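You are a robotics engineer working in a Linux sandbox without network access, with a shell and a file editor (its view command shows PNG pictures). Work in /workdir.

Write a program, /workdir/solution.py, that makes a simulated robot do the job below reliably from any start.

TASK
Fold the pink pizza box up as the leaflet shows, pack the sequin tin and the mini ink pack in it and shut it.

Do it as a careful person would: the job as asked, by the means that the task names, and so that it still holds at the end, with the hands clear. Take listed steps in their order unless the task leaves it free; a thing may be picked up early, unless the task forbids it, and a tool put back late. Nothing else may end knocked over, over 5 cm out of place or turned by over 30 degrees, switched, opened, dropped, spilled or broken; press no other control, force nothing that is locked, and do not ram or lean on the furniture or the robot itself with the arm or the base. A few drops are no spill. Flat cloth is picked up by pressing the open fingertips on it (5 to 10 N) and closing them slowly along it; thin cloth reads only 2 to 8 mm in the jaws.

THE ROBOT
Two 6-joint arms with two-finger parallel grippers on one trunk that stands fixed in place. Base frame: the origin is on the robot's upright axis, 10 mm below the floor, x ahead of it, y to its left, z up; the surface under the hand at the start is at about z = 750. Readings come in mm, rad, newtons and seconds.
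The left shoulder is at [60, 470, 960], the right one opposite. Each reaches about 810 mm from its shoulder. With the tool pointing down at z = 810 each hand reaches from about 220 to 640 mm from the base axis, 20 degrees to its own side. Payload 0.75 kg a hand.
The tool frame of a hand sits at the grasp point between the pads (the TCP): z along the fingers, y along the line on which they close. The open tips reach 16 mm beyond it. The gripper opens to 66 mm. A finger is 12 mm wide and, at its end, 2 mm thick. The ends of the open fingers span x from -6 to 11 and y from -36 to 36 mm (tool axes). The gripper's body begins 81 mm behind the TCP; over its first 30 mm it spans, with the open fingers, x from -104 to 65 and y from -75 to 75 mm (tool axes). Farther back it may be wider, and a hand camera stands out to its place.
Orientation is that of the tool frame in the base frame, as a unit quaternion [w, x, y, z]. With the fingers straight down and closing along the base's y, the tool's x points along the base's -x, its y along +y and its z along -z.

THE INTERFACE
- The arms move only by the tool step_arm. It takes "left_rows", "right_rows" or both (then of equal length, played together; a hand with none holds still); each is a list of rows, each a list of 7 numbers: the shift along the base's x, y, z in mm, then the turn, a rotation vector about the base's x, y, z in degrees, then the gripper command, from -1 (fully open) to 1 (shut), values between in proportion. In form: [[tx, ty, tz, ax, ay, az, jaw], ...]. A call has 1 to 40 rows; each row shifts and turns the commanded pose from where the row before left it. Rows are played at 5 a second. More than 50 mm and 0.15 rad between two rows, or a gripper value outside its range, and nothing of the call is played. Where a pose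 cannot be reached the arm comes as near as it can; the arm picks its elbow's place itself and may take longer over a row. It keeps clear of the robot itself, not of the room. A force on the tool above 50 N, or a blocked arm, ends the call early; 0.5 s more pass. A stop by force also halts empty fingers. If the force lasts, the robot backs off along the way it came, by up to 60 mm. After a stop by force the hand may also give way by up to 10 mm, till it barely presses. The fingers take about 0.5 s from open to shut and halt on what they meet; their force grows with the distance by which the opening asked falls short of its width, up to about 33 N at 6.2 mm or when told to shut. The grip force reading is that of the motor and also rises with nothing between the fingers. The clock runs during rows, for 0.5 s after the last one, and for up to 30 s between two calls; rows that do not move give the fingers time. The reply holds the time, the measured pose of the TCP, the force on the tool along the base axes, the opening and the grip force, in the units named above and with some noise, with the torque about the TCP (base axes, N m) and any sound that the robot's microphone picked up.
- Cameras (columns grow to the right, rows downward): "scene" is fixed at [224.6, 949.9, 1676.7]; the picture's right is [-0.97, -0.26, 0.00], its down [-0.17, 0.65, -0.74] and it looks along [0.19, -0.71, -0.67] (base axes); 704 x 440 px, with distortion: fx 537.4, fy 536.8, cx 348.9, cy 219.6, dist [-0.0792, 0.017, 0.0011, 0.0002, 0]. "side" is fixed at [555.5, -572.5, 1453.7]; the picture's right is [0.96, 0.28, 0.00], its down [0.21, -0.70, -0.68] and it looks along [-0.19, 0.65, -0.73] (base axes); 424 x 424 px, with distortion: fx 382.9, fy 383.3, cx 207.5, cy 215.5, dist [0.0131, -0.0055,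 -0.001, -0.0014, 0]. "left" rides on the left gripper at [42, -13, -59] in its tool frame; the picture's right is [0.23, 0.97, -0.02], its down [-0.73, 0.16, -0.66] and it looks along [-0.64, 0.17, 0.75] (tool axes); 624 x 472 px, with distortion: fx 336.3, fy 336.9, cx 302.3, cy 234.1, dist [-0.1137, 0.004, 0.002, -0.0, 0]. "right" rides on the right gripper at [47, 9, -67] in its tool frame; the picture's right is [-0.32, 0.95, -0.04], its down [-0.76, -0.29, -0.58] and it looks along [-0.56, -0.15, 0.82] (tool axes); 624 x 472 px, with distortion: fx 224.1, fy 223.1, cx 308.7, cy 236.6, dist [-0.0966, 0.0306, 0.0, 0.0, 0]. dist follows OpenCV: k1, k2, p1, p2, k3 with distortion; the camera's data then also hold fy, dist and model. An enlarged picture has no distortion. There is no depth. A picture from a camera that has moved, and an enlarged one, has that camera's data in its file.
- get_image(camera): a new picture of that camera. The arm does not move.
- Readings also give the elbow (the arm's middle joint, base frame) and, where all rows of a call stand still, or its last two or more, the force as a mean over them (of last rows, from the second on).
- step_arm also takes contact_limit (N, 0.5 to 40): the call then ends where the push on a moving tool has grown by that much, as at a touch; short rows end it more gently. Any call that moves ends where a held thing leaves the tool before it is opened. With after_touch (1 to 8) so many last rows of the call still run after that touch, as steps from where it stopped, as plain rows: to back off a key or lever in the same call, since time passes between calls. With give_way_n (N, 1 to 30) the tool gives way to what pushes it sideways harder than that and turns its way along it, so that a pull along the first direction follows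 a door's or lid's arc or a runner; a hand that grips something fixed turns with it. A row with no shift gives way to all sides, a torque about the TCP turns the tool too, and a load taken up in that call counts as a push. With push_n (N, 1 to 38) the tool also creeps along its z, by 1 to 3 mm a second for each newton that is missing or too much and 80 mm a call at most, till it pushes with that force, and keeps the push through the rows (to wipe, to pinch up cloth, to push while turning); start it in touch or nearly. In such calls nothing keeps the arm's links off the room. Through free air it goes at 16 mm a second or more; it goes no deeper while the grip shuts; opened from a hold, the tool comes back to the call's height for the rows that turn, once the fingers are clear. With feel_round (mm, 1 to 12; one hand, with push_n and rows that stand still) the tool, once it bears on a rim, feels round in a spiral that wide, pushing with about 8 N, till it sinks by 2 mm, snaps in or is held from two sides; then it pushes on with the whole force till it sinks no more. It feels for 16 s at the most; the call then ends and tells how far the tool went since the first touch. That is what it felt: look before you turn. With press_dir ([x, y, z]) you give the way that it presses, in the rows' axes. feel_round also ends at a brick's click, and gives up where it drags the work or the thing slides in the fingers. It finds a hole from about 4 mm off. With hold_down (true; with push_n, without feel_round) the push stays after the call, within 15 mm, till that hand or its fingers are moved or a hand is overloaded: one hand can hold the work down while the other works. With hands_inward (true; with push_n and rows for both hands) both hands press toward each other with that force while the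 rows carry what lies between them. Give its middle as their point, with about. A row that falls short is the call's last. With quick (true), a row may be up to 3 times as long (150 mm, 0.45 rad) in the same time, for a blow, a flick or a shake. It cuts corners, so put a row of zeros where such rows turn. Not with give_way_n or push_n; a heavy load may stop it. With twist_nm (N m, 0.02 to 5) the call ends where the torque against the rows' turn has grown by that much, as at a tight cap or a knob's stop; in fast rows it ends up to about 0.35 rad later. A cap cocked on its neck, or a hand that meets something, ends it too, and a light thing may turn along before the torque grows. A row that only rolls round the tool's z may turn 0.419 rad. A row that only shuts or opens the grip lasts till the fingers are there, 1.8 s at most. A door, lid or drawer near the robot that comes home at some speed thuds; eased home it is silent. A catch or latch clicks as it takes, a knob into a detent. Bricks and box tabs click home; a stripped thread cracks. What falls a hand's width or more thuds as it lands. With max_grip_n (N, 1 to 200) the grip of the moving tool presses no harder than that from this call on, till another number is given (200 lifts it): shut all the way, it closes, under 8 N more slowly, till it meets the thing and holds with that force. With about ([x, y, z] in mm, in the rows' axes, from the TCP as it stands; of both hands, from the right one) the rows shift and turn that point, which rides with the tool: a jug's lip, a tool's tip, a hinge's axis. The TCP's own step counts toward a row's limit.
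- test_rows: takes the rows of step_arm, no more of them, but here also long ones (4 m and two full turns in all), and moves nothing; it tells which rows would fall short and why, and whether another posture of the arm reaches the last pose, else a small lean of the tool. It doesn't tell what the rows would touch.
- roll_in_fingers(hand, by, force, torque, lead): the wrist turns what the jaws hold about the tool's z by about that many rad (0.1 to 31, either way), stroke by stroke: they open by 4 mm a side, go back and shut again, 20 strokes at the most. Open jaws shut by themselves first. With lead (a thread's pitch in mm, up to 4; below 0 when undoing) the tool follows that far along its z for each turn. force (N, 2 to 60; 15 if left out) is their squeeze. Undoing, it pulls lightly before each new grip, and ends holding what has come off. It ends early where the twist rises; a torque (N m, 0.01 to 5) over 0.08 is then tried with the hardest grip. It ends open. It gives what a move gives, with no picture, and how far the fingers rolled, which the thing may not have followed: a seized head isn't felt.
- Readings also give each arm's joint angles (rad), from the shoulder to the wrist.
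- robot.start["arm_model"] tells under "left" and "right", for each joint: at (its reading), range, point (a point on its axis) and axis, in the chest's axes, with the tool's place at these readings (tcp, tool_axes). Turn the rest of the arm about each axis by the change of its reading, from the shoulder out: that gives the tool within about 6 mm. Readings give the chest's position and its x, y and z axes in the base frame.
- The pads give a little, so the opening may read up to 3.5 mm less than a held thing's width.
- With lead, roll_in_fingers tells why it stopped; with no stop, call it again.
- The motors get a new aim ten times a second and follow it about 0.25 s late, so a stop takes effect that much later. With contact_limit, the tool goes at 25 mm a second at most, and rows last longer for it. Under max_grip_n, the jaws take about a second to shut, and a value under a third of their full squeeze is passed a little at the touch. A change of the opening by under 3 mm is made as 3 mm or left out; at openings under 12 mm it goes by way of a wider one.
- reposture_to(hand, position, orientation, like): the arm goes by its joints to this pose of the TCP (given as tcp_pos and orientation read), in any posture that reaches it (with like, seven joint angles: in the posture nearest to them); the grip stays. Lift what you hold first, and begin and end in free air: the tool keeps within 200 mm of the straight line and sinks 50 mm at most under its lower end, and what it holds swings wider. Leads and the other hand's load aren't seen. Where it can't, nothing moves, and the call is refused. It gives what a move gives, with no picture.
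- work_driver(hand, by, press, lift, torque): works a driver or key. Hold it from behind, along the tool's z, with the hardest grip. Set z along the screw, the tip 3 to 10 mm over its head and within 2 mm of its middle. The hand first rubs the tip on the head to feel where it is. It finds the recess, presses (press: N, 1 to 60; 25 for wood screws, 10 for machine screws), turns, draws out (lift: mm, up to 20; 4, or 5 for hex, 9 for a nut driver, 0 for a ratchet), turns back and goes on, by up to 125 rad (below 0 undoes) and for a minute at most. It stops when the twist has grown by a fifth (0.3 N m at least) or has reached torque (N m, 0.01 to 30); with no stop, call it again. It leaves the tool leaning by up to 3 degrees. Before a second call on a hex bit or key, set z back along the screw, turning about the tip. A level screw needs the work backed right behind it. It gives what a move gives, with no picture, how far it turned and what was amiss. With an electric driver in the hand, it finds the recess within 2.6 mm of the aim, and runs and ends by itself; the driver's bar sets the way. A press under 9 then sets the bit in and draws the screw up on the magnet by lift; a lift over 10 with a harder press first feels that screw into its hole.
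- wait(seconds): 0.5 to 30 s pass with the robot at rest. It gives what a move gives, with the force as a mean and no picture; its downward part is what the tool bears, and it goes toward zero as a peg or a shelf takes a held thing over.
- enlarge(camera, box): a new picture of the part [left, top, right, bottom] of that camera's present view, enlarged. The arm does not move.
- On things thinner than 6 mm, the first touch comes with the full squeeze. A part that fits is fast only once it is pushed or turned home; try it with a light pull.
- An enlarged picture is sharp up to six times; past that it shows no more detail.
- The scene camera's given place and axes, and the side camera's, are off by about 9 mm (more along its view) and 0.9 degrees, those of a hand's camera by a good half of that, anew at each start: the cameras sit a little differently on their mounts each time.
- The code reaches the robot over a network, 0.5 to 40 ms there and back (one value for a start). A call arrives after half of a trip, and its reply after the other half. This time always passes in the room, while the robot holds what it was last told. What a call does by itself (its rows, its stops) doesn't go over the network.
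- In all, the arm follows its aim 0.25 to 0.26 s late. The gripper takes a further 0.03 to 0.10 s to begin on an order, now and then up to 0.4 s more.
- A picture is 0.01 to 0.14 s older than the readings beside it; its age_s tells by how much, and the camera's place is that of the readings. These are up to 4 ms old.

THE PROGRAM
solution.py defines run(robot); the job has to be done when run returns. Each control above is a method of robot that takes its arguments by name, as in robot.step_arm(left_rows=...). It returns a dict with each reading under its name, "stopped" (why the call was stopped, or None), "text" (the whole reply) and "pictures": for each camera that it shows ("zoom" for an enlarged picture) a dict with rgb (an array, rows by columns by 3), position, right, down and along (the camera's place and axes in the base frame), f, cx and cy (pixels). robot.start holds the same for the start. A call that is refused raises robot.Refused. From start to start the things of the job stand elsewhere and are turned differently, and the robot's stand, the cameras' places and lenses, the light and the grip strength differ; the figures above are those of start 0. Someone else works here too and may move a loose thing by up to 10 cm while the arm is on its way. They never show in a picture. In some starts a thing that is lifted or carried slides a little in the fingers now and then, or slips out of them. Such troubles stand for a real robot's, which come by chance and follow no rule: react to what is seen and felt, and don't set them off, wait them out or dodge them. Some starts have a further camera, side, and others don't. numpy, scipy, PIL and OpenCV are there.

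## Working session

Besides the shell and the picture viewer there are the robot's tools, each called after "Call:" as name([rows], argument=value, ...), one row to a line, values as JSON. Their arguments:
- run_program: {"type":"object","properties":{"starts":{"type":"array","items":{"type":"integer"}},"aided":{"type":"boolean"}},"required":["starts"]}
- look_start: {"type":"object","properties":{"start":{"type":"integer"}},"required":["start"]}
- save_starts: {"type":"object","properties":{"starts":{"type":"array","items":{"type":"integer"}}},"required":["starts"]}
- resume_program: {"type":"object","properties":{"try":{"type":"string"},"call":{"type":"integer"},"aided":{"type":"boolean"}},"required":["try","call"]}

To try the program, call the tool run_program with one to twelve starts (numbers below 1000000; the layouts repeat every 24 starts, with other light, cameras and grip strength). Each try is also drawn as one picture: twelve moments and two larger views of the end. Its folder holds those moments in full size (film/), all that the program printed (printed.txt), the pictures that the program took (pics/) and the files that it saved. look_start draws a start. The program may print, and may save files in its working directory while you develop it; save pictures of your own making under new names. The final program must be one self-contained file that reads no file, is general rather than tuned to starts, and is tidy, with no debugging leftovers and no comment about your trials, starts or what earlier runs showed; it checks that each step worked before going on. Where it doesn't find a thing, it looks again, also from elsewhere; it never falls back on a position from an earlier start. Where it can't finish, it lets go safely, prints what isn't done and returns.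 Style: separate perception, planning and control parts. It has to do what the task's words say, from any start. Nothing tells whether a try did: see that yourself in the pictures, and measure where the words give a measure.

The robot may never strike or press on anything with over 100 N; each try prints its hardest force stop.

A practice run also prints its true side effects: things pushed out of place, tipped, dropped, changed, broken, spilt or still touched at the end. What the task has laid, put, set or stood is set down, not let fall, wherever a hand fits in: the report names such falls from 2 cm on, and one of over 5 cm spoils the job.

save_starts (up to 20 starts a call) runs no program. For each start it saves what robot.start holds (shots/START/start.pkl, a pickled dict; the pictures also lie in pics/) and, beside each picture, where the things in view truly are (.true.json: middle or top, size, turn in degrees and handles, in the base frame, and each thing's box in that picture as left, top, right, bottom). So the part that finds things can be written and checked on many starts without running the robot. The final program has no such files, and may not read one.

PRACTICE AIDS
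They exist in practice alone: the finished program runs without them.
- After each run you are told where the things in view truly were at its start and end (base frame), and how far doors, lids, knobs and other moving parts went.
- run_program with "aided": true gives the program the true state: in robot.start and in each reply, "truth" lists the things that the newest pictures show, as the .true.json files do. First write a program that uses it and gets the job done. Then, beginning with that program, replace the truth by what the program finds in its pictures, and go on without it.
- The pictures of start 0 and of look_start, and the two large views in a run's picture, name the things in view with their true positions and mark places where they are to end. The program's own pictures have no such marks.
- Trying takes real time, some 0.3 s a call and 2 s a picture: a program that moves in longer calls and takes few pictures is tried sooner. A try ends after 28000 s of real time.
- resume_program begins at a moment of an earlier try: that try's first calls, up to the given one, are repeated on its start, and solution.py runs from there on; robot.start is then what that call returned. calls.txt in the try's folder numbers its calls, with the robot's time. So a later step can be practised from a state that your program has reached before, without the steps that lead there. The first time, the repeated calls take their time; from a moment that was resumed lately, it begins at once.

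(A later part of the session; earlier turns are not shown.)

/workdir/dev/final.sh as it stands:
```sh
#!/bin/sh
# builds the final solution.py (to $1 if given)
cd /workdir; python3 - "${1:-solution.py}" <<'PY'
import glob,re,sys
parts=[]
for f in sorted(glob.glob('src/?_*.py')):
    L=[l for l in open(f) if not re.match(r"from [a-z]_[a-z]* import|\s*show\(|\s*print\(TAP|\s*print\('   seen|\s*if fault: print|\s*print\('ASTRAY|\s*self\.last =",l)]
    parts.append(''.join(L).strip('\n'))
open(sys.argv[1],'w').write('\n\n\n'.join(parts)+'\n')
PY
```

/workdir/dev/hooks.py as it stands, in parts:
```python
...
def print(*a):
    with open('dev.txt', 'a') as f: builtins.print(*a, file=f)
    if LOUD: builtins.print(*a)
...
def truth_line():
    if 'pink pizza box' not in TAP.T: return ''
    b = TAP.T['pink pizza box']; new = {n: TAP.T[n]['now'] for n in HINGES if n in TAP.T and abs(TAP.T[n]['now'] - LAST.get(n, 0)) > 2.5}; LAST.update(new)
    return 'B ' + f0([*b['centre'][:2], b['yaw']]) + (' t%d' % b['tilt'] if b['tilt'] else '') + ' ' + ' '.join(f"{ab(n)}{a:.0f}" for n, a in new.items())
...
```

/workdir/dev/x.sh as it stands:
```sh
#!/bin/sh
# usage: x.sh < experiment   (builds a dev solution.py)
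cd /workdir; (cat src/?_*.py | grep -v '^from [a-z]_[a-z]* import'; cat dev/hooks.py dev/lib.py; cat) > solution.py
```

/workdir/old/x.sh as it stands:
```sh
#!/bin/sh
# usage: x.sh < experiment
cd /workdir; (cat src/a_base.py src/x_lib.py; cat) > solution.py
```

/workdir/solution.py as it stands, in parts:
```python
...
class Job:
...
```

```bash
cd /workdir/dev; cat lib.py; cat hooks.py | head -70; ls ../runs | tail -30; ls ../runs/076_start108 | grep state
```

```text
def truth_mapped(job):
    t = true_box(job.box['z']); T = job.fix @ t.frame
    return t.but({'x': T[0, 3], 'y': T[1, 3], 'yaw': bearing(T[:3, 0])})
_look, _find, _room = Job.look, Job.find_items, Workspace.plan_room
def dev_look(job):
    before, expected, n0, t0 = job.box, dict(job.expected), len(TAP.log), time.process_time()
    try: _look(job)
    except Trouble as e: print('LOOKFAIL', e)
    if 'pink pizza box' not in TAP.T: return
    t = truth_mapped(job); d = {k: wrap(job.box[k] - t[k]) for k in ('x', 'y', 'yaw', *HINGES)}
    TAP.notes.append(('look', n0, len(TAP.log), before.values, expected, set(job.loose), t.values, job.eyes.calibration.errors, job.eyes.pink_levels))
    if t['wall top'] > 75: d['wall top'] = d['inner wall'] = 0
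    if t['lid'] > 85: d.update(dict.fromkeys(hanging_on(['lid'])[1:], 0))
    bad = max(abs(d['x']), abs(d['y'])) > 5 or max(abs(d[n]) for n in HINGES) > 12
    print(TAP.n, ' look q%.2f %.0fs' % (job.fit, time.process_time() - t0), truth_line(), '| err', ' '.join('%s%+.0f' % (ab(k) if k in HINGES else k, v) for k, v in d.items() if abs(v) > (4 if k in HINGES else 2)), 'BAD' * bool(bad))
    if bad and FIX: job.box = t
def dev_find(job, items, near):
    _find(job, items, near)
    if not hasattr(job, 'fix') and 'pink pizza box' in TAP.T: job.fix = shift(*(job.box.frame[:3, 3] - TAP.T['pink pizza box']['centre']))
    for it in items:
        b, t = job.space.things[it], TAP.T.get(it.name)
        if t: print(TAP.n, ' item', ab(it.name), np.round(it.last, 2).tolist(), 'err', f1(b.top - job.fix[:3, 3] - [*t['centre'][:2], t['foot_top_z'][1]]), 'w%.1f' % (b.size[1] - t['size'][1]), 'in box', f0(apply(inv(job.box.frame), b.top)))
def dev_room(space, box, steps, enough):
    m = _room(space, box, steps, enough)
    if m: print('  move to', f0([m[0][k] for k in ('x', 'y', 'yaw')]))
    else:
        ms = [space.box_margins(box, np.eye(4)[None])[0]] + [space.choose(*st)[1] for st in steps]
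        if min(ms) < 5: print('  margins', f0(ms))
    return m
Job.look, Job.find_items, Workspace.plan_room = dev_look, dev_find, dev_room
def snap(job, cam='scene', r=90, at=(0, 0, 30)):
    job.eyes.close_up(cam, apply(job.box.frame, [at]), r)
STAGES = ['survey', 'fold_side_walls', 'fold_ears', 'raise_front_wall', 'roll_inner_wall', 'fold_back_wall', 'fold_lid', 'pack TIN', 'pack INK_PACK', 'shut']
def after(job, i): pass
def main(robot):
    job, first = load() if RESUME else (Job(robot), 0)
    for i in range(first, min(len(STAGES), STOP + 1)):
        name, *args = STAGES[i].split()
        try: getattr(job, name)(*[globals()[a] for a in args])
        except Trouble as e:
            print('FAILED', name, e); builtins.print('FAILED', name, e); return
        after(job, i); save((job, i + 1), STAGES[i] + ' done')
    builtins.print('DONE')

# ---------------- dev hooks (never part of the final program)
import pickle, glob, time, sys, traceback, builtins
np.set_printoptions(precision=1, suppress=True, linewidth=220)
RESUME = None; STOP = 99; FIX = False; LOUD = False
def print(*a):
    with open('dev.txt', 'a') as f: builtins.print(*a, file=f)
    if LOUD: builtins.print(*a)
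def f0(a): return ' '.join('%.0f' % x for x in np.ravel(a))
def f1(a): return ' '.join('%.1f' % x for x in np.ravel(a))
def ab(n): return ''.join(w[0] for w in n.split()).upper()
class Tap:
    def __init__(s, robot):
        s._r = robot; s.start = robot.start; s.Refused = robot.Refused; s.log = [('start', {}, robot.start)]; s.n0 = 0; s.T = {}; s.upd(robot.start); s.notes = []
    def upd(s, r):
        for t in r.get('truth', []): s.T[t['name'].replace('pink pizza box ', '')] = t
    @property
    def n(s): return s.n0 + len(s.log) - 1
    def __getattr__(s, n):
        def f(**k):
            r = getattr(s._r, n)(**k); s.log.append((n, k, r)); s.upd(r)
            for key in r:
                if not key.startswith(('left_', 'right_', 'chest', 'time', 'text', 'stopped', 'truth', 'pictures', 'taken', 'stops')) and 'allow a turn' not in key and n != 'enlarge': print(s.n, key, r[key])
            return r
        return f
TAP = None
def true_box(z):
    b = TAP.T['pink pizza box']
    return Box({'x': b['centre'][0], 'y': b['centre'][1], 'z': z, 'yaw': b['yaw'], **{n: TAP.T[n]['now'] for n in HINGES if n in TAP.T}})
LAST = {}
def truth_line():
    if 'pink pizza box' not in TAP.T: return ''
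    b = TAP.T['pink pizza box']; new = {n: TAP.T[n]['now'] for n in HINGES if n in TAP.T and abs(TAP.T[n]['now'] - LAST.get(n, 0)) > 2.5}; LAST.update(new)
    return 'B ' + f0([*b['centre'][:2], b['yaw']]) + (' t%d' % b['tilt'] if b['tilt'] else '') + ' ' + ' '.join(f"{ab(n)}{a:.0f}" for n, a in new.items())
def show(rig, h, tag='', B=np.eye(4)):
    M, C = rig.where(h), rig.target(h)
    print(TAP.n, tag, 'e', f0(B[:3, :3].T @ (M[:3, 3] - C[:3, 3])), 'F%.0f' % np.linalg.norm(rig.reply[h + '_force']), 'w%.1f/%.0f' % (rig.width(h), rig.squeeze(h)), truth_line())
class _P(pickle.Pickler):
    def persistent_id(s, o):
        for n in ('TAP', 'TIN', 'INK_PACK'):
            if o is globals()[n]: return n
        if isinstance(o, type) and globals().get(o.__name__) is o and o.__module__ == __name__: return o.__name__
class _U(pickle.Unpickler):
    def persistent_load(s, p): return globals()[p]
def save(state, tag=''):
    for v in state[0].eyes.wide.values(): v.logs = v.pink = v.light = v.robot = v.rgb = None
    with open(f'state{TAP.n}.pkl', 'wb') as f: _P(f).dump((state, TAP.T))
    print('[%d %s]' % (TAP.n, tag))
def load():
    global RESUME
    if isinstance(RESUME, list): RESUME = min(RESUME, key=lambda r: abs(TAP.start['time'] - float([l for l in open(f'/workdir/runs/{r[0]}/calls.txt') if l.startswith(f'{r[1]} ')][0].split()[1])))
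    state, T = _U(open(glob.glob(f'/workdir/runs/{RESUME[0]}/state{RESUME[1]}.pkl')[0], 'rb')).load()
    TAP.n0 = RESUME[1]; TAP.T = {**T, **TAP.T}
    return state
def run(robot):
    global TAP
    TAP = Tap(robot)
    try: main(TAP)
    except Exception: print(traceback.format_exc()); builtins.print(traceback.format_exc()[-200:])
    finally: pickle.dump(TAP.log, open('log.pkl', 'wb')); _P(open('notes.pkl', 'wb')).dump(TAP.notes)
070_start115
070_start30
070_start32
071_start107
072_start107
073_start107
074_start107
075_start107
076_start107
076_start108
076_start109
076_start115
076_start127
076_start138
076_start145
076_start157
077_start107
078_start107
079_start107
080_start107
081_start107
082_start240
082_start241
082_start242
082_start243
082_start244
082_start245
082_start246
082_start247
082_start248
state357.pkl
state437.pkl
state503.pkl
state573.pkl
state590.pkl
state661.pkl
state69.pkl
state712.pkl
state809.pkl
state860.pkl
```

```bash
cd /workdir; sed -n 470,642p src/d_planning.py
```

```text
            (RIGHT, [plan_raising(box, flip) for flip in (1, -1)])]


def rolling_steps(box):
    return [(LEFT, [plan_righting(box, skew, flip) for skew in (0, -20) for flip in (1, -1)]),
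            (LEFT, [plan_steadying(box, 'right', 28, 30, flip) for flip in (1, -1)]),
            (RIGHT, [plan_rolling(box, skew) for skew in (24, 30)]), (LEFT, [plan_latching(box)])]


def tipping_step(box):
    return LEFT, [plan_tipping(box, yaw) for yaw in (0, 180)]


def pinning_step(box):
    return RIGHT, [plan_pinning(box)]


def wing_step(box, side, peak, rest):
    return LEFT, [plan_wing(box, side, peak, rest, flip * SIDES[side]) for flip in (1, -1)]


def flap_step(box, peak, rest):
    return LEFT, [plan_flap(box, peak, rest, flip) for flip in (-1, 1)]


def setting_step(box, size, x, leans=SETTING_LEANS):
    return RIGHT, [plan_setting_down(box, size, x, yaw + flip, lean * cos(flip))
                   for lean in leans for yaw in (-90, -100, -110) for flip in (0, 180)]


def closing_steps(box):
    return [(RIGHT, [plan_pinning(box) + plan_tucking(box)]), (LEFT, [plan_closing(box, flip) for flip in (1, -1)])]


def displaced(plan, motion, wider=0):
    return [[Way(motion @ way.T, way.jaw and min(OPEN, way.jaw + wider), way.push, way.at, way.speed, way.spin)
             for way in part] for part in plan]


def remoteness(places, x, y, yaw):
    return np.linalg.norm(np.c_[places[:, :2] - (x, y), 3 * wrap(places[:, 2] - yaw)], axis=1)


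class Workspace:
    """Judges plans by their margin in mm: to the joints' limits, the robot's platform and what is on the table."""

    ENOUGH, AMPLE = 5, 18

    def __init__(self, arms, table):
        self.arms, self.table = arms, table
        self.things, self.packed = {}, []
        self.slippery = False

    def move_packed(self, motion):
        for item in self.packed:
            thing = self.things[item]
            self.things[item] = Block(motion @ thing.frame, thing.size, thing.rounding)

    def free(self, points, blocks=None):
        if blocks is None:
            blocks = [block for item, block in self.things.items() if item not in self.packed]
        return np.minimum.reduce([self.table.distance(points), *(block.distance(points) for block in blocks)])

    def under_board(self, box):
        return self.table.board.distance(place_points(box, EDGE_PANEL, EDGE_POINT)).min() < -2

    def hand_margins(self, hand, plan, motions=np.eye(4)[None], blocks=None):
        ways = [way for part in plan for way in part]
        jaws = np.array(list(accumulate((way.jaw for way in ways), lambda a, b: a if b is None else b)))
        T = motions[:, None] @ np.array([shift(z=60) @ ways[0].T] + [way.T for way in ways])
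        q = self.arms[hand].joints_at(T)
        stretch = np.linalg.norm(T[..., :3, 3] - HAND_LENGTH * T[..., :3, 2] - SHOULDER[hand], axis=-1).max(1)
        leeway = np.concatenate([q - JOINT_LOW, JOINT_HIGH - q, q[..., 4:5] - LEAST_WRIST_BEND], -1)
        joints = np.minimum(120 * leeway.min((1, 2)), FULL_STRETCH - stretch)
        joints[(joints < 1) | (np.abs(np.diff(q, axis=1)).max((1, 2)) > 2)] = -99
        some = np.linspace(0, len(ways) - 1, min(len(ways), 24)).astype(int)
        T, outline = T[:, some + 1], np.array([hand_outline(jaw) for jaw in jaws[some]])
        points = outline @ T[..., :3, :3].swapaxes(2, 3) + T[..., None, :3, 3]
        platform = np.minimum(np.maximum(points[..., 0] - PLATFORM_FRONT, points[..., 2] - PLATFORM_TOP),
                              np.linalg.norm((points - SHOULDER[hand])[..., :2], axis=-1) - ARM_FOOT_RADIUS)
        on_table = np.where(points[..., 2] < self.table.z + 3, self.table.inward(points) + 5, np.inf)
        return np.minimum(joints, np.minimum.reduce([self.free(points, blocks), platform, on_table]).min((1, 2)))

    def box_margins(self, box, motions):
        """The card is to be clear of other things, with its base and lid well on the table.

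        Once the tray is made, the lid has to be free to rise past the robot's platform.
        """
        def moved(points):
            return points @ motions[:, :3, :3].swapaxes(1, 2) + motions[:, None, :3, 3]

        points = moved(np.r_[place_points(box, EDGE_PANEL[::5], EDGE_POINT[::5]), box.corners('left lid wing')])
        borne = self.table.inward(moved(apply(box.frame, [(0, 0, 0), (0, 180, 0)]))) - (45, 15)
        slack = np.inf if box['front wall'] < 80 else 8 if box['back wall'] > 22 else 0
        overhead = points[..., 0] - PLATFORM_FRONT + slack
        return np.minimum(np.minimum(self.free(points), overhead).min(1), borne.min(1))

    def choose(self, hand, plans, blocks=None):
        """The first plan with enough margin, else the one with most; and that margin."""
        best = None, -np.inf
        for plan in plans:
            margin = self.hand_margins(hand, plan, blocks=blocks)[0]
            best = max(best, (plan, margin), key=lambda choice: choice[1])
            if margin > self.ENOUGH:
                break
        return best

    def margins(self, box, steps, motions, floor=-25):
        margins = np.minimum(self.box_margins(box, motions), self.AMPLE)
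        for hand, plans in steps:
            left = margins > floor
            best = np.max([self.hand_margins(hand, plan, motions[left]) for plan in plans], 0)
            margins[left] = np.minimum(margins[left], best)
        return margins

    def rate_places(self, box, steps):
        """Places (x, y, yaw) for the box with their margins for these steps, and their merits given the way there.

        Flat card turns under the fingertips only a little, and only on a long way.
        """
        flat = max(box['left side'], box['right side']) < 65
        yaws = wrap(box['yaw'] + np.array([0, -10, 10])) if flat else range(-36, 37, 8)
        places = np.array([(x, y, yaw) for x in range(290, 500, 12) for y in range(20, 400, 20) for yaw in yaws])
        way = remoteness(places, box['x'], box['y'], box['yaw'] * flat)
        turning = np.abs(wrap(places[:, 2] - box['yaw']))
        cost = 0.06 * way + 1.5 * turning if flat else 0.01 * way
        places, cost = (values[way > 10 * turning * flat] for values in (places, cost))
        motions = np.array([shift(x, y, box['z']) @ turn(Z, yaw) for x, y, yaw in places]) @ inv(box.frame)
        margins = np.concatenate([self.margins(box, steps, some) for some in np.array_split(motions, 8)])
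        return places, margins, margins - cost

    def plan_room(self, box, steps, enough):
        """A better place for the box to do these steps at and a plan to move it there, or None if it may stay."""
        now = self.margins(box, steps, np.eye(4)[None])[0]
        if now > enough:
            return None
        places, margins, merits = self.rate_places(box, steps)
        order = np.argsort(remoteness(places, *places[merits.argmax()]) - 8 * np.maximum(merits, -30))
        worth = (margins > now + 4) & (remoteness(places, box['x'], box['y'], box['yaw']) > 7)
        shove = self.slippery and max(box['left side'], box['right side']) < LEAST_FOR_FORK
        for plans, place in product([plans_to_shove, plans_to_move][not shove:], places[order[worth[order]][:200]]):
            goal = box.but(zip(('x', 'y', 'yaw'), place))
            on_way = self.box_margins(box, slide_between(box, goal))
            if on_way.min() > min(0, on_way[0], on_way[-1]) - 10:
                plan, margin = self.choose(LEFT, plans(box, goal))
                if margin > 0:
                    return goal, plan
        return None

    def rate_packing(self, item, box):
        """The best plans to fetch an item and to set it down, after their margin. A high way in is preferred."""
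        thing, others = self.things[item], [block for other, block in self.things.items() if other is not item]
        best = -13, None, None
        for (rise, cost), setting in product(((14, 0), (7, 3), (0, 7)), setting_step(box, thing.size, SLOTS[item])[1]):
            high = setting[0][0].T
            limit = min(self.hand_margins(RIGHT, setting, blocks=others + tray_walls(box))[0], self.ENOUGH)
            least_spin = wrap(bearing(high[:3, 1]) - 90 - thing.yaw, 180)
            spins = least_spin + np.arange(-360, 361, 15 if thing.rounding else 180)
            if limit - cost > best[0]:
                plans = (plan_fetching(thing, box, high, spin, rise) for spin in sorted(spins, key=abs))
                fetching, margin = self.choose(RIGHT, plans, others)
                best = max(best, (min(margin, limit) - cost, fetching, setting), key=lambda choice: choice[0])
        self.last = best[0], best[1] and best[1][3][0].T[2, 3] - best[1][3][-1].T[2, 3]
        return best

    def can_pack(self, box):
        return all(self.rate_packing(item, box)[0] > -8 for item in self.things if item not in self.packed)

    def plan_packing(self, item, box):
        best = self.rate_packing(item, box)
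        if best[1] is None:
            raise Trouble(f'the {item.name} is out of reach')
        return best[1:]
```

```bash
cd /workdir/dev
cat > e5.py <<'E'
_fi = Job.flap_is_inside
def forced(job):
    r = _fi(job); n = job.__dict__.setdefault('forced', 0); job.forced += 1
    print('   flap verdict', r, truth_line())
    return r and n > 0
Job.flap_is_inside = forced
E
./x.sh < e5.py; python3 -c "import ast;ast.parse(open('/workdir/solution.py').read())"
```

```text
(no output)
```

Call:
run_program(starts=[240,243,246,248], aided=true)

```text
start 240: the program ran to its end; ended at 1611 s after 683 calls; force stops 0; side effects: none; picture: runs/084_start240/film.png
truly, at the start (base frame, mm): pink pizza box middle [417.0, 109.0, 750.0], turned -2.0 degrees; sequin tin middle [489.0, -254.0, 766.0], turned -36.0 degrees; pink pizza box inside top [417.0, 110.0, 751.0], turned -2.0 degrees; mini ink pack middle [420.0, -230.0, 766.0], turned -120.0 degrees; small project board middle [444.0, -245.0, 753.0], turned 44.0 degrees; pink pizza box left side middle [310.0, 112.0, 750.0], turned to -0.0 degrees (shut 90.0, open 0.0); teal dotty washi roll middle [418.0, -487.0, 756.0], turned -139.0 degrees; pink pizza box left front ear middle [308.0, 21.0, 750.0], turned to -0.0 degrees (shut 90.0, open 0.0); purple dotty washi roll middle [315.0, -468.0, 756.0], turned -100.0 degrees; pink pizza box inner wall middle [412.0, -38.0, 750.0], turned to 0.0 degrees (shut 90.0, open 0.0); pink pizza box left back ear middle [314.0, 202.0, 750.0], turned to 0.0 degrees (shut 90.0, open 0.0); pink pizza box wall top middle [413.0, -10.0, 750.0], turned to -0.0 degrees (shut 90.0, open 0.0); pink pizza box front wall middle [414.0, 18.0, 750.0],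 turned to -0.0 degrees (shut 90.0, open 0.0); tea towel middle [712.0, -245.0, 776.0], its own corners [[691.0, -202.0, 754.0], [801.0, -217.0, 761.0], [817.0, -279.0, 834.0], [618.0, -351.0, 762.0]], 23% lying open; grey tub middle [708.0, -227.0, 789.0], turned -95.0 degrees; pink pizza box back wall middle [420.0, 199.0, 750.0], turned to -0.0 degrees (shut 90.0, open 0.0)
truly, at the end (base frame, mm): pink pizza box middle [356.0, 100.0, 750.0], turned -7.0 degrees; sequin tin middle [390.0, 113.0, 760.0], turned -9.0 degrees; pink pizza box inside top [356.0, 101.0, 751.0], turned -7.0 degrees; mini ink pack middle [327.0, 111.0, 760.0], turned -97.0 degrees; small project board middle [444.0, -245.0, 753.0], turned 44.0 degrees; pink pizza box lid middle [357.0, 105.0, 799.0], turned to 95.0 degrees (shut 90.0, open 0.0); pink pizza box left back ear middle [311.0, 168.0, 776.0], turned to 89.5 degrees (shut 90.0, open 0.0); pink pizza box back wall middle [364.0, 165.0, 777.0], turned to 87.8 degrees (shut 90.0, open 0.0); pink pizza box left lid wing middle [280.0, 112.0, 780.0], turned to 90.3 degrees (shut 90.0, open 0.0); pink pizza box wall top middle [349.0, 38.0, 802.0], turned to 94.7 degrees (shut 90.0, open 0.0); pink pizza box left side middle [276.0, 110.0, 777.0], turned to 89.8 degrees (shut 90.0, open 0.0); pink pizza box right back ear middle [416.0, 155.0, 776.0], turned to 89.5 degrees (shut 90.0, open 0.0); pink pizza box front wall middle [348.0, 35.0, 777.0], turned to 89.5 degrees (shut 90.0, open 0.0); pink pizza box right front ear middle [400.0, 32.0, 776.0], turned to 89.6 degrees (shut 90.0, open 0.0); pink pizza box inner wall middle [349.0, 41.0, 776.0], turned to 84.5 degrees (shut 90.0, open 0.0); pink pizza box lid flap middle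 [349.0, 44.0, 774.0], turned to 84.8 degrees (shut 90.0, open 0.0)
truly, parts that move: pink pizza box left side turns from 90 (shut) to 0 (open) degrees: -0 at the start, -0 to 136.4 on the way, 89.8 at the end; pink pizza box left front ear turns from 90 (shut) to 0 (open) degrees: -0 at the start, -0.2 to 145.8 on the way, 89.6 at the end; pink pizza box inner wall turns from 90 (shut) to 0 (open) degrees: 0 at the start, 0 to 132.2 on the way, 84.5 at the end; pink pizza box left back ear turns from 90 (shut) to 0 (open) degrees: 0 at the start, -0.6 to 146.8 on the way, 89.5 at the end; pink pizza box wall top turns from 90 (shut) to 0 (open) degrees: -0 at the start, -4 to 96.9 on the way, 94.7 at the end; pink pizza box front wall turns from 90 (shut) to 0 (open) degrees: -0 at the start, -4.1 to 90.6 on the way, 89.5 at the end; pink pizza box back wall turns from 90 (shut) to 0 (open) degrees: -0 at the start, -1.4 to 91 on the way, 87.8 at the end; pink pizza box lid flap turns from 90 (shut) to 0 (open) degrees: 0 at the start, -26.7 to 130.8 on the way, 84.8 at the end
DONE

start 243: the program ran to its end; ended at 267 s after 178 calls; force stops 0; side effects: none; picture: runs/084_start243/film.png
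truly, at the start (base frame, mm): pink pizza box middle [261.0, 257.0, 744.0], turned -8.0 degrees; sequin tin middle [439.0, -166.0, 760.0], turned -95.0 degrees; pink pizza box inside top [261.0, 259.0, 745.0], turned -8.0 degrees; mini ink pack middle [380.0, -105.0, 760.0], turned 153.0 degrees; small project board middle [415.0, -117.0, 747.0], turned 46.0 degrees; pink pizza box right back ear middle [380.0, 331.0, 744.0], turned to 0.0 degrees (shut 90.0, open 0.0); pink pizza box inner wall middle [239.0, 112.0, 744.0], turned to -0.0 degrees (shut 90.0, open 0.0); pizza box leaflet middle [625.0, 294.0, 876.0], turned -80.0 degrees; pink pizza box right front ear middle [353.0, 151.0, 744.0], turned to -0.0 degrees (shut 90.0, open 0.0); pink pizza box right side middle [367.0, 242.0, 744.0], turned to -0.0 degrees (shut 90.0, open 0.0); pink pizza box wall top middle [243.0, 140.0, 744.0], turned to -0.0 degrees (shut 90.0, open 0.0); pink pizza box right lid wing middle [384.0, 422.0, 744.0], turned to 0.0 degrees (shut 90.0, open 0.0); pink pizza box back wall middle [274.0, 347.0, 744.0], turned to -0.0 degrees (shut 90.0, open 0.0); pink pizza box front wall middle [248.0, 168.0, 744.0], turned to -0.0 degrees (shut 90.0, open 0.0); pink pizza box lid middle [287.0, 433.0, 744.0], turned to 0.0 degrees (shut 90.0, open 0.0); pink pizza box lid flap middle [299.0, 515.0, 744.0], turned to 0.0 degrees (shut 90.0, open 0.0)
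truly, at the end (base frame, mm): pink pizza box middle [261.0, 257.0, 744.0], turned -8.0 degrees; sequin tin middle [439.0, -166.0, 760.0], turned -95.0 degrees; pink pizza box inside top [261.0, 259.0, 745.0], turned -8.0 degrees; mini ink pack middle [380.0, -105.0, 760.0], turned 153.0 degrees; purple dotty washi roll middle [366.0, -409.0, 750.0], turned 1.0 degrees; pink pizza box lid flap middle [299.0, 515.0, 744.0], turned to 0.0 degrees (shut 90.0, open 0.0); pink pizza box lid middle [287.0, 433.0, 744.0], turned to 0.0 degrees (shut 90.0, open 0.0); pink pizza box right lid wing middle [384.0, 422.0, 744.0], turned to 0.0 degrees (shut 90.0, open 0.0); small project board middle [415.0, -117.0, 747.0], turned 46.0 degrees; teal dotty washi roll middle [441.0, -427.0, 750.0], turned -131.0 degrees; pink pizza box left lid wing middle [191.0, 451.0, 744.0], turned to 0.0 degrees (shut 90.0, open 0.0); pink pizza box back wall middle [274.0, 347.0, 744.0], turned to -0.0 degrees (shut 90.0, open 0.0); pink pizza box right back ear middle [380.0, 331.0, 744.0], turned to 0.0 degrees (shut 90.0, open 0.0); pink pizza box left back ear middle [169.0, 362.0, 744.0], turned to 0.0 degrees (shut 90.0, open 0.0); pink pizza box right side middle [367.0, 242.0, 744.0], turned to -0.0 degrees (shut 90.0, open 0.0); orange dotty washi roll middle [458.0, -519.0, 750.0], turned 134.0 degrees
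truly, parts that move: pink pizza box right back ear turns from 90 (shut) to 0 (open) degrees: 0 at the start, 0 to 0 on the way, 0 at the end; pink pizza box inner wall turns from 90 (shut) to 0 (open) degrees: -0 at the start, -0 to -0 on the way, -0 at the end; pink pizza box right front ear turns from 90 (shut) to 0 (open) degrees: -0 at the start, -0 to -0 on the way, -0 at the end; pink pizza box right side turns from 90 (shut) to 0 (open) degrees: -0 at the start, -0 to -0 on the way, -0 at the end; pink pizza box wall top turns from 90 (shut) to 0 (open) degrees: -0 at the start, -0 to -0 on the way, -0 at the end; pink pizza box right lid wing turns from 90 (shut) to 0 (open) degrees: 0 at the start, 0 to 0 on the way, 0 at the end; pink pizza box back wall turns from 90 (shut) to 0 (open) degrees: -0 at the start, -0 to -0 on the way, -0 at the end; pink pizza box front wall turns from 90 (shut) to 0 (open) degrees: -0 at the start, -0 to -0 on the way, -0 at the end
FAILED survey the flat box was not found

start 246: the program ran to its end; ended at 1344 s after 566 calls; force stops 0; side effects: none; picture: runs/084_start246/film.png
truly, at the start (base frame, mm): pink pizza box middle [368.0, 153.0, 736.0], turned 51.0 degrees; sequin tin middle [301.0, -170.0, 752.0], turned 166.0 degrees; pink pizza box inside top [367.0, 154.0, 737.0], turned 51.0 degrees; mini ink pack middle [372.0, -205.0, 752.0], turned 147.0 degrees; small project board middle [336.0, -203.0, 740.0], turned -109.0 degrees; pink pizza box back wall middle [297.0, 210.0, 736.0], turned to -0.0 degrees (shut 90.0, open 0.0); pink pizza box left side middle [301.0, 69.0, 736.0], turned to -0.0 degrees (shut 90.0, open 0.0); pink pizza box left back ear middle [231.0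, 126.0, 736.0], turned to 0.0 degrees (shut 90.0, open 0.0); pink pizza box left front ear middle [373.0, 12.0, 736.0], turned to -0.0 degrees (shut 90.0, open 0.0); pink pizza box front wall middle [439.0, 96.0, 736.0], turned to -0.0 degrees (shut 90.0, open 0.0); pink pizza box right side middle [435.0, 237.0, 736.0], turned to -0.0 degrees (shut 90.0, open 0.0); pink pizza box wall top middle [461.0, 79.0, 736.0], turned to -0.0 degrees (shut 90.0, open 0.0); pink pizza box right back ear middle [364.0, 292.0, 736.0], turned to 0.0 degrees (shut 90.0, open 0.0); pink pizza box lid middle [229.0, 264.0, 736.0], turned to -0.0 degrees (shut 90.0, open 0.0); pink pizza box left lid wing middle [166.0, 190.0, 736.0], turned to 0.0 degrees (shut 90.0, open 0.0); pink pizza box inner wall middle [483.0, 61.0, 736.0], turned to 0.0 degrees (shut 90.0, open 0.0)
truly, at the end (base frame, mm): pink pizza box middle [362.0, 74.0, 736.0], turned -1.0 degrees; sequin tin middle [392.0, 81.0, 746.0], turned 137.0 degrees; pink pizza box inside top [362.0, 76.0, 737.0], turned -1.0 degrees; mini ink pack middle [328.0, 77.0, 746.0], turned -90.0 degrees; small project board middle [336.0, -203.0, 740.0], turned -109.0 degrees; pink pizza box lid middle [362.0, 80.0, 785.0], turned to 95.0 degrees (shut 90.0, open 0.0); pink pizza box back wall middle [362.0, 140.0, 763.0], turned to 87.8 degrees (shut 90.0, open 0.0); teal dotty washi roll middle [360.0, -431.0, 743.0], turned -125.0 degrees; pink pizza box left back ear middle [309.0, 137.0, 762.0], turned to 89.5 degrees (shut 90.0, open 0.0); pink pizza box right back ear middle [415.0, 136.0, 762.0], turned to 89.5 degrees (shut 90.0, open 0.0); purple dotty washi roll middle [229.0, -418.0, 743.0], turned -71.0 degrees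; pink pizza box wall top middle [361.0, 12.0, 788.0], turned to 96.3 degrees (shut 90.0, open 0.0); pink pizza box left lid wing middle [284.0, 78.0, 766.0], turned to 88.4 degrees (shut 90.0, open 0.0); pink pizza box right lid wing middle [440.0, 77.0, 766.0], turned to 88.6 degrees (shut 90.0, open 0.0); pink pizza box left side middle [281.0, 75.0, 763.0], turned to 89.8 degrees (shut 90.0, open 0.0); pink pizza box right side middle [443.0, 74.0, 763.0], turned to 90.3 degrees (shut 90.0, open 0.0)
truly, parts that move: pink pizza box back wall turns from 90 (shut) to 0 (open) degrees: -0 at the start, -1.2 to 90.5 on the way, 87.8 at the end; pink pizza box left side turns from 90 (shut) to 0 (open) degrees: -0 at the start, -0 to 136 on the way, 89.8 at the end; pink pizza box left back ear turns from 90 (shut) to 0 (open) degrees: 0 at the start, 0 to 149 on the way, 89.5 at the end; pink pizza box left front ear turns from 90 (shut) to 0 (open) degrees: -0 at the start, -0.3 to 145.6 on the way, 89.6 at the end; pink pizza box front wall turns from 90 (shut) to 0 (open) degrees: -0 at the start, -1.5 to 90.5 on the way, 89.5 at the end; pink pizza box right side turns from 90 (shut) to 0 (open) degrees: -0 at the start, -0 to 135.3 on the way, 90.3 at the end; pink pizza box wall top turns from 90 (shut) to 0 (open) degrees: -0 at the start, -4.9 to 97.1 on the way, 96.3 at the end; pink pizza box right back ear turns from 90 (shut) to 0 (open) degrees: 0 at the start, 0 to 149.7 on the way, 89.5 at the end
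DONE

start 248: the program ran to its end; ended at 1551 s after 744 calls; force stops 1, the hardest at 61 N; side effects: none; picture: runs/084_start248/film.png
truly, at the start (base frame, mm): pink pizza box middle [481.0, 96.0, 747.0], turned -20.0 degrees; sequin tin middle [405.0, -165.0, 762.0], turned -2.0 degrees; pink pizza box inside top [482.0, 97.0, 748.0], turned -20.0 degrees; mini ink pack middle [472.0, -229.0, 762.0], turned -143.0 degrees; brass tube middle [232.0, -805.0, 778.0], turned -70.0 degrees; iron stand base middle [346.0, -785.0, 797.0], turned -61.0 degrees; green dotty washi roll middle [288.0, -634.0, 754.0], turned -137.0 degrees; pink pizza box left side middle [381.0, 134.0, 747.0], turned to -0.0 degrees (shut 90.0, open 0.0); pink pizza box left back ear middle [413.0, 218.0, 747.0], turned to 0.0 degrees (shut 90.0, open 0.0); pink pizza box left front ear middle [349.0, 48.0, 747.0], turned to -0.0 degrees (shut 90.0, open 0.0); orange dotty washi roll middle [437.0, -636.0, 754.0], turned 141.0 degrees; pink dotty washi roll middle [294.0, -885.0, 754.0], turned -28.0 degrees; blue dotty washi roll middle [400.0, -915.0, 754.0], turned -107.0 degrees; wooden spindle middle [487.0, -905.0, 782.0], turned 77.0 degrees; purple dotty washi roll middle [314.0, -520.0, 754.0], turned -11.0 degrees; teal dotty washi roll middle [406.0, -538.0, 754.0], turned -162.0 degrees
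truly, at the end (base frame, mm): pink pizza box middle [377.0, 78.0, 747.0], turned -8.0 degrees; sequin tin middle [408.0, 83.0, 756.0], turned -7.0 degrees; pink pizza box inside top [377.0, 79.0, 748.0], turned -8.0 degrees; mini ink pack middle [345.0, 87.0, 756.0], turned 81.0 degrees; small project board middle [449.0, -207.0, 750.0], turned -111.0 degrees; pink pizza box wall top middle [367.0, 16.0, 799.0], turned to 96.0 degrees (shut 90.0, open 0.0); purple dotty washi roll middle [314.0, -520.0, 754.0], turned -11.0 degrees; pink pizza box lid middle [377.0, 83.0, 796.0], turned to 95.0 degrees (shut 90.0, open 0.0); pink pizza box back wall middle [386.0, 142.0, 773.0], turned to 87.8 degrees (shut 90.0, open 0.0); pink pizza box left back ear middle [333.0, 147.0, 773.0], turned to 89.5 degrees (shut 90.0, open 0.0); pink pizza box front wall middle [367.0, 13.0, 773.0], turned to 89.5 degrees (shut 90.0, open 0.0); pink pizza box right back ear middle [438.0, 132.0, 772.0], turned to 89.5 degrees (shut 90.0, open 0.0); pink pizza box inner wall middle [368.0, 18.0, 773.0], turned to 83.2 degrees (shut 90.0, open 0.0); pink pizza box right front ear middle [418.0, 8.0, 772.0], turned to 89.6 degrees (shut 90.0, open 0.0); pink pizza box left front ear middle [316.0, 23.0, 773.0], turned to 89.6 degrees (shut 90.0, open 0.0); pink pizza box lid flap middle [368.0, 22.0, 771.0], turned to 84.8 degrees (shut 90.0, open 0.0)
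truly, parts that move: pink pizza box left side turns from 90 (shut) to 0 (open) degrees: -0 at the start, -0 to 136 on the way, 89.8 at the end; pink pizza box left back ear turns from 90 (shut) to 0 (open) degrees: 0 at the start, -0.6 to 146.6 on the way, 89.5 at the end; pink pizza box left front ear turns from 90 (shut) to 0 (open) degrees: -0 at the start, -0.4 to 146.1 on the way, 89.6 at the end; pink pizza box left lid wing turns from 90 (shut) to 0 (open) degrees: 0 at the start, 0 to 152.6 on the way, 89.9 at the end; pink pizza box inner wall turns from 90 (shut) to 0 (open) degrees: 0 at the start, -3.3 to 129.1 on the way, 83.2 at the end; pink pizza box wall top turns from 90 (shut) to 0 (open) degrees: -0 at the start, -4.8 to 97 on the way, 96 at the end; pink pizza box front wall turns from 90 (shut) to 0 (open) degrees: -0 at the start, -2.1 to 90.6 on the way, 89.5 at the end; pink pizza box lid flap turns from 90 (shut) to 0 (open) degrees: 0 at the start, -20.3 to 108.5 on the way, 84.8 at the end
DONE
```

```bash
cd /workdir; dev/final.sh; for s in 240 246 248; do echo == $s; sed -n '/INK_PACK done/,$p' runs/084_start$s/dev.txt | cut -c1-170; done; echo; cat runs/084_start243/dev.txt | cut -c1-200; grep -n "Trying\|stop" runs/084_start248/dev.txt | cut -c1-200
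```

```text
== 240
[584 pack INK_PACK done]
597 over e 3 4 3 F14 w65.1/0 B 359 120 -5 BW91 L55 LBE91
618 down e -0 1 -0 F12 w65.9/0 B 357 114 -5 BW87 L80 LF129
618  right e 0 -0 1 F8 w50.0/0 B 357 114 -5 
621 flap 90 78 94 20 22 49
   flap verdict True B 356 114 -5 LF94
Trying again: the flap has missed the box
636  look q0.69 3s B 352 105 -7 BW50 L47 LF75 LBE88 | err LF-10 
649 over e -0 -0 0 F10 w64.3/0 B 355 90 -11 BW91 L51 LF85 LBE95 RBE96
670 down e 0 -1 1 F12 w64.8/0 B 357 98 -7 BW88 L80 LF120 LBE90 RBE90
670  right e -1 -1 -1 F8 w50.0/0 B 357 98 -7 
673 flap 89 78 93 23 25 39
   flap verdict True B 357 97 -7 LF95
675 home e -0 0 1 F11 w65.9/3 B 357 99 -7 L95 LF85
683  look q0.78 3s B 356 100 -7  | err RBE-5 
[683 shut done]
== 246
[502 pack INK_PACK done]
515 over e 1 -1 2 F5 w66.1/0 B 363 73 1 BW90 L54
536 down e -1 0 -2 F12 w65.7/0 B 364 73 1 BW87 L80 LF95
536  right e -1 -0 0 F6 w50.2/0 B 364 73 1 
539 flap 88 79 94 14 14 51
   flap verdict True B 364 73 1 
Trying again: the flap has missed the box
554  look q0.71 4s B 364 73 1  | err LF+23 BAD
560 home e -1 2 -1 F8 w66.1/0 B 361 75 0 L95 LF85
566  look q0.70 3s B 362 74 -1  | err  
[566 shut done]
== 248
[610 pack INK_PACK done]
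625 over e 2 1 2 F4 w65.9/0 B 382 98 -6 BW90 L54
646 down e -1 0 -1 F10 w65.9/0 B 383 97 -6 BW87 L80 LF95
646  right e -1 -0 -1 F2 w49.9/0 B 383 97 -6 
650 flap 88 78 95 124 126 168
   flap verdict True B 382 97 -6 
Trying again: the flap has missed the box
666  look q0.68 5s B 382 96 -6  | err LF-32 BAD
FAULT 678 stopped in row 32 (left hand): the force on the tool passed its limit at 61 N (the reading
Trying again: stopped in row 32 (left hand): the force on the tool passed its limit at 61 N (the readings are from after the stop); the commanded pose is now the measured
693  look q0.76 5s B 380 80 -8 BW49 L46 LF61 | err  
708 over e 2 5 -1 F9 w64.4/0 B 379 79 -8 t1 BW90 L55 LBE90 RBE90
729 down e -0 -0 -1 F9 w65.1/0 B 379 77 -9 BW87 L80 LF97
729  right e 0 -1 -2 F13 w49.9/0 B 379 77 -9 
733 flap 88 80 94 121 123 163
   flap verdict True B 378 76 -9 
735 home e -0 -1 -1 F11 w65.9/2 B 377 77 -8 L95 LF85
744  look q0.80 5s B 377 78 -8  | err  
[744 shut done]

FAILED survey the flat box was not found
10:FAULT 103 stopped in row 3 (left hand): the held thing left the tool; the commanded pose is now the 
39:FAULT 288 stopped in row 3 (left hand): the held thing left the tool; the commanded pose is now the 
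87:Trying again: the mini ink pack has been moved
104:Trying again: the flap has missed the box
106:FAULT 678 stopped in row 32 (left hand): the force on the tool passed its limit at 61 N (the reading
107:Trying again: stopped in row 32 (left hand): the force on the tool passed its limit at 61 N (the readings are from after the stop); the commanded pose is now the measured one
```

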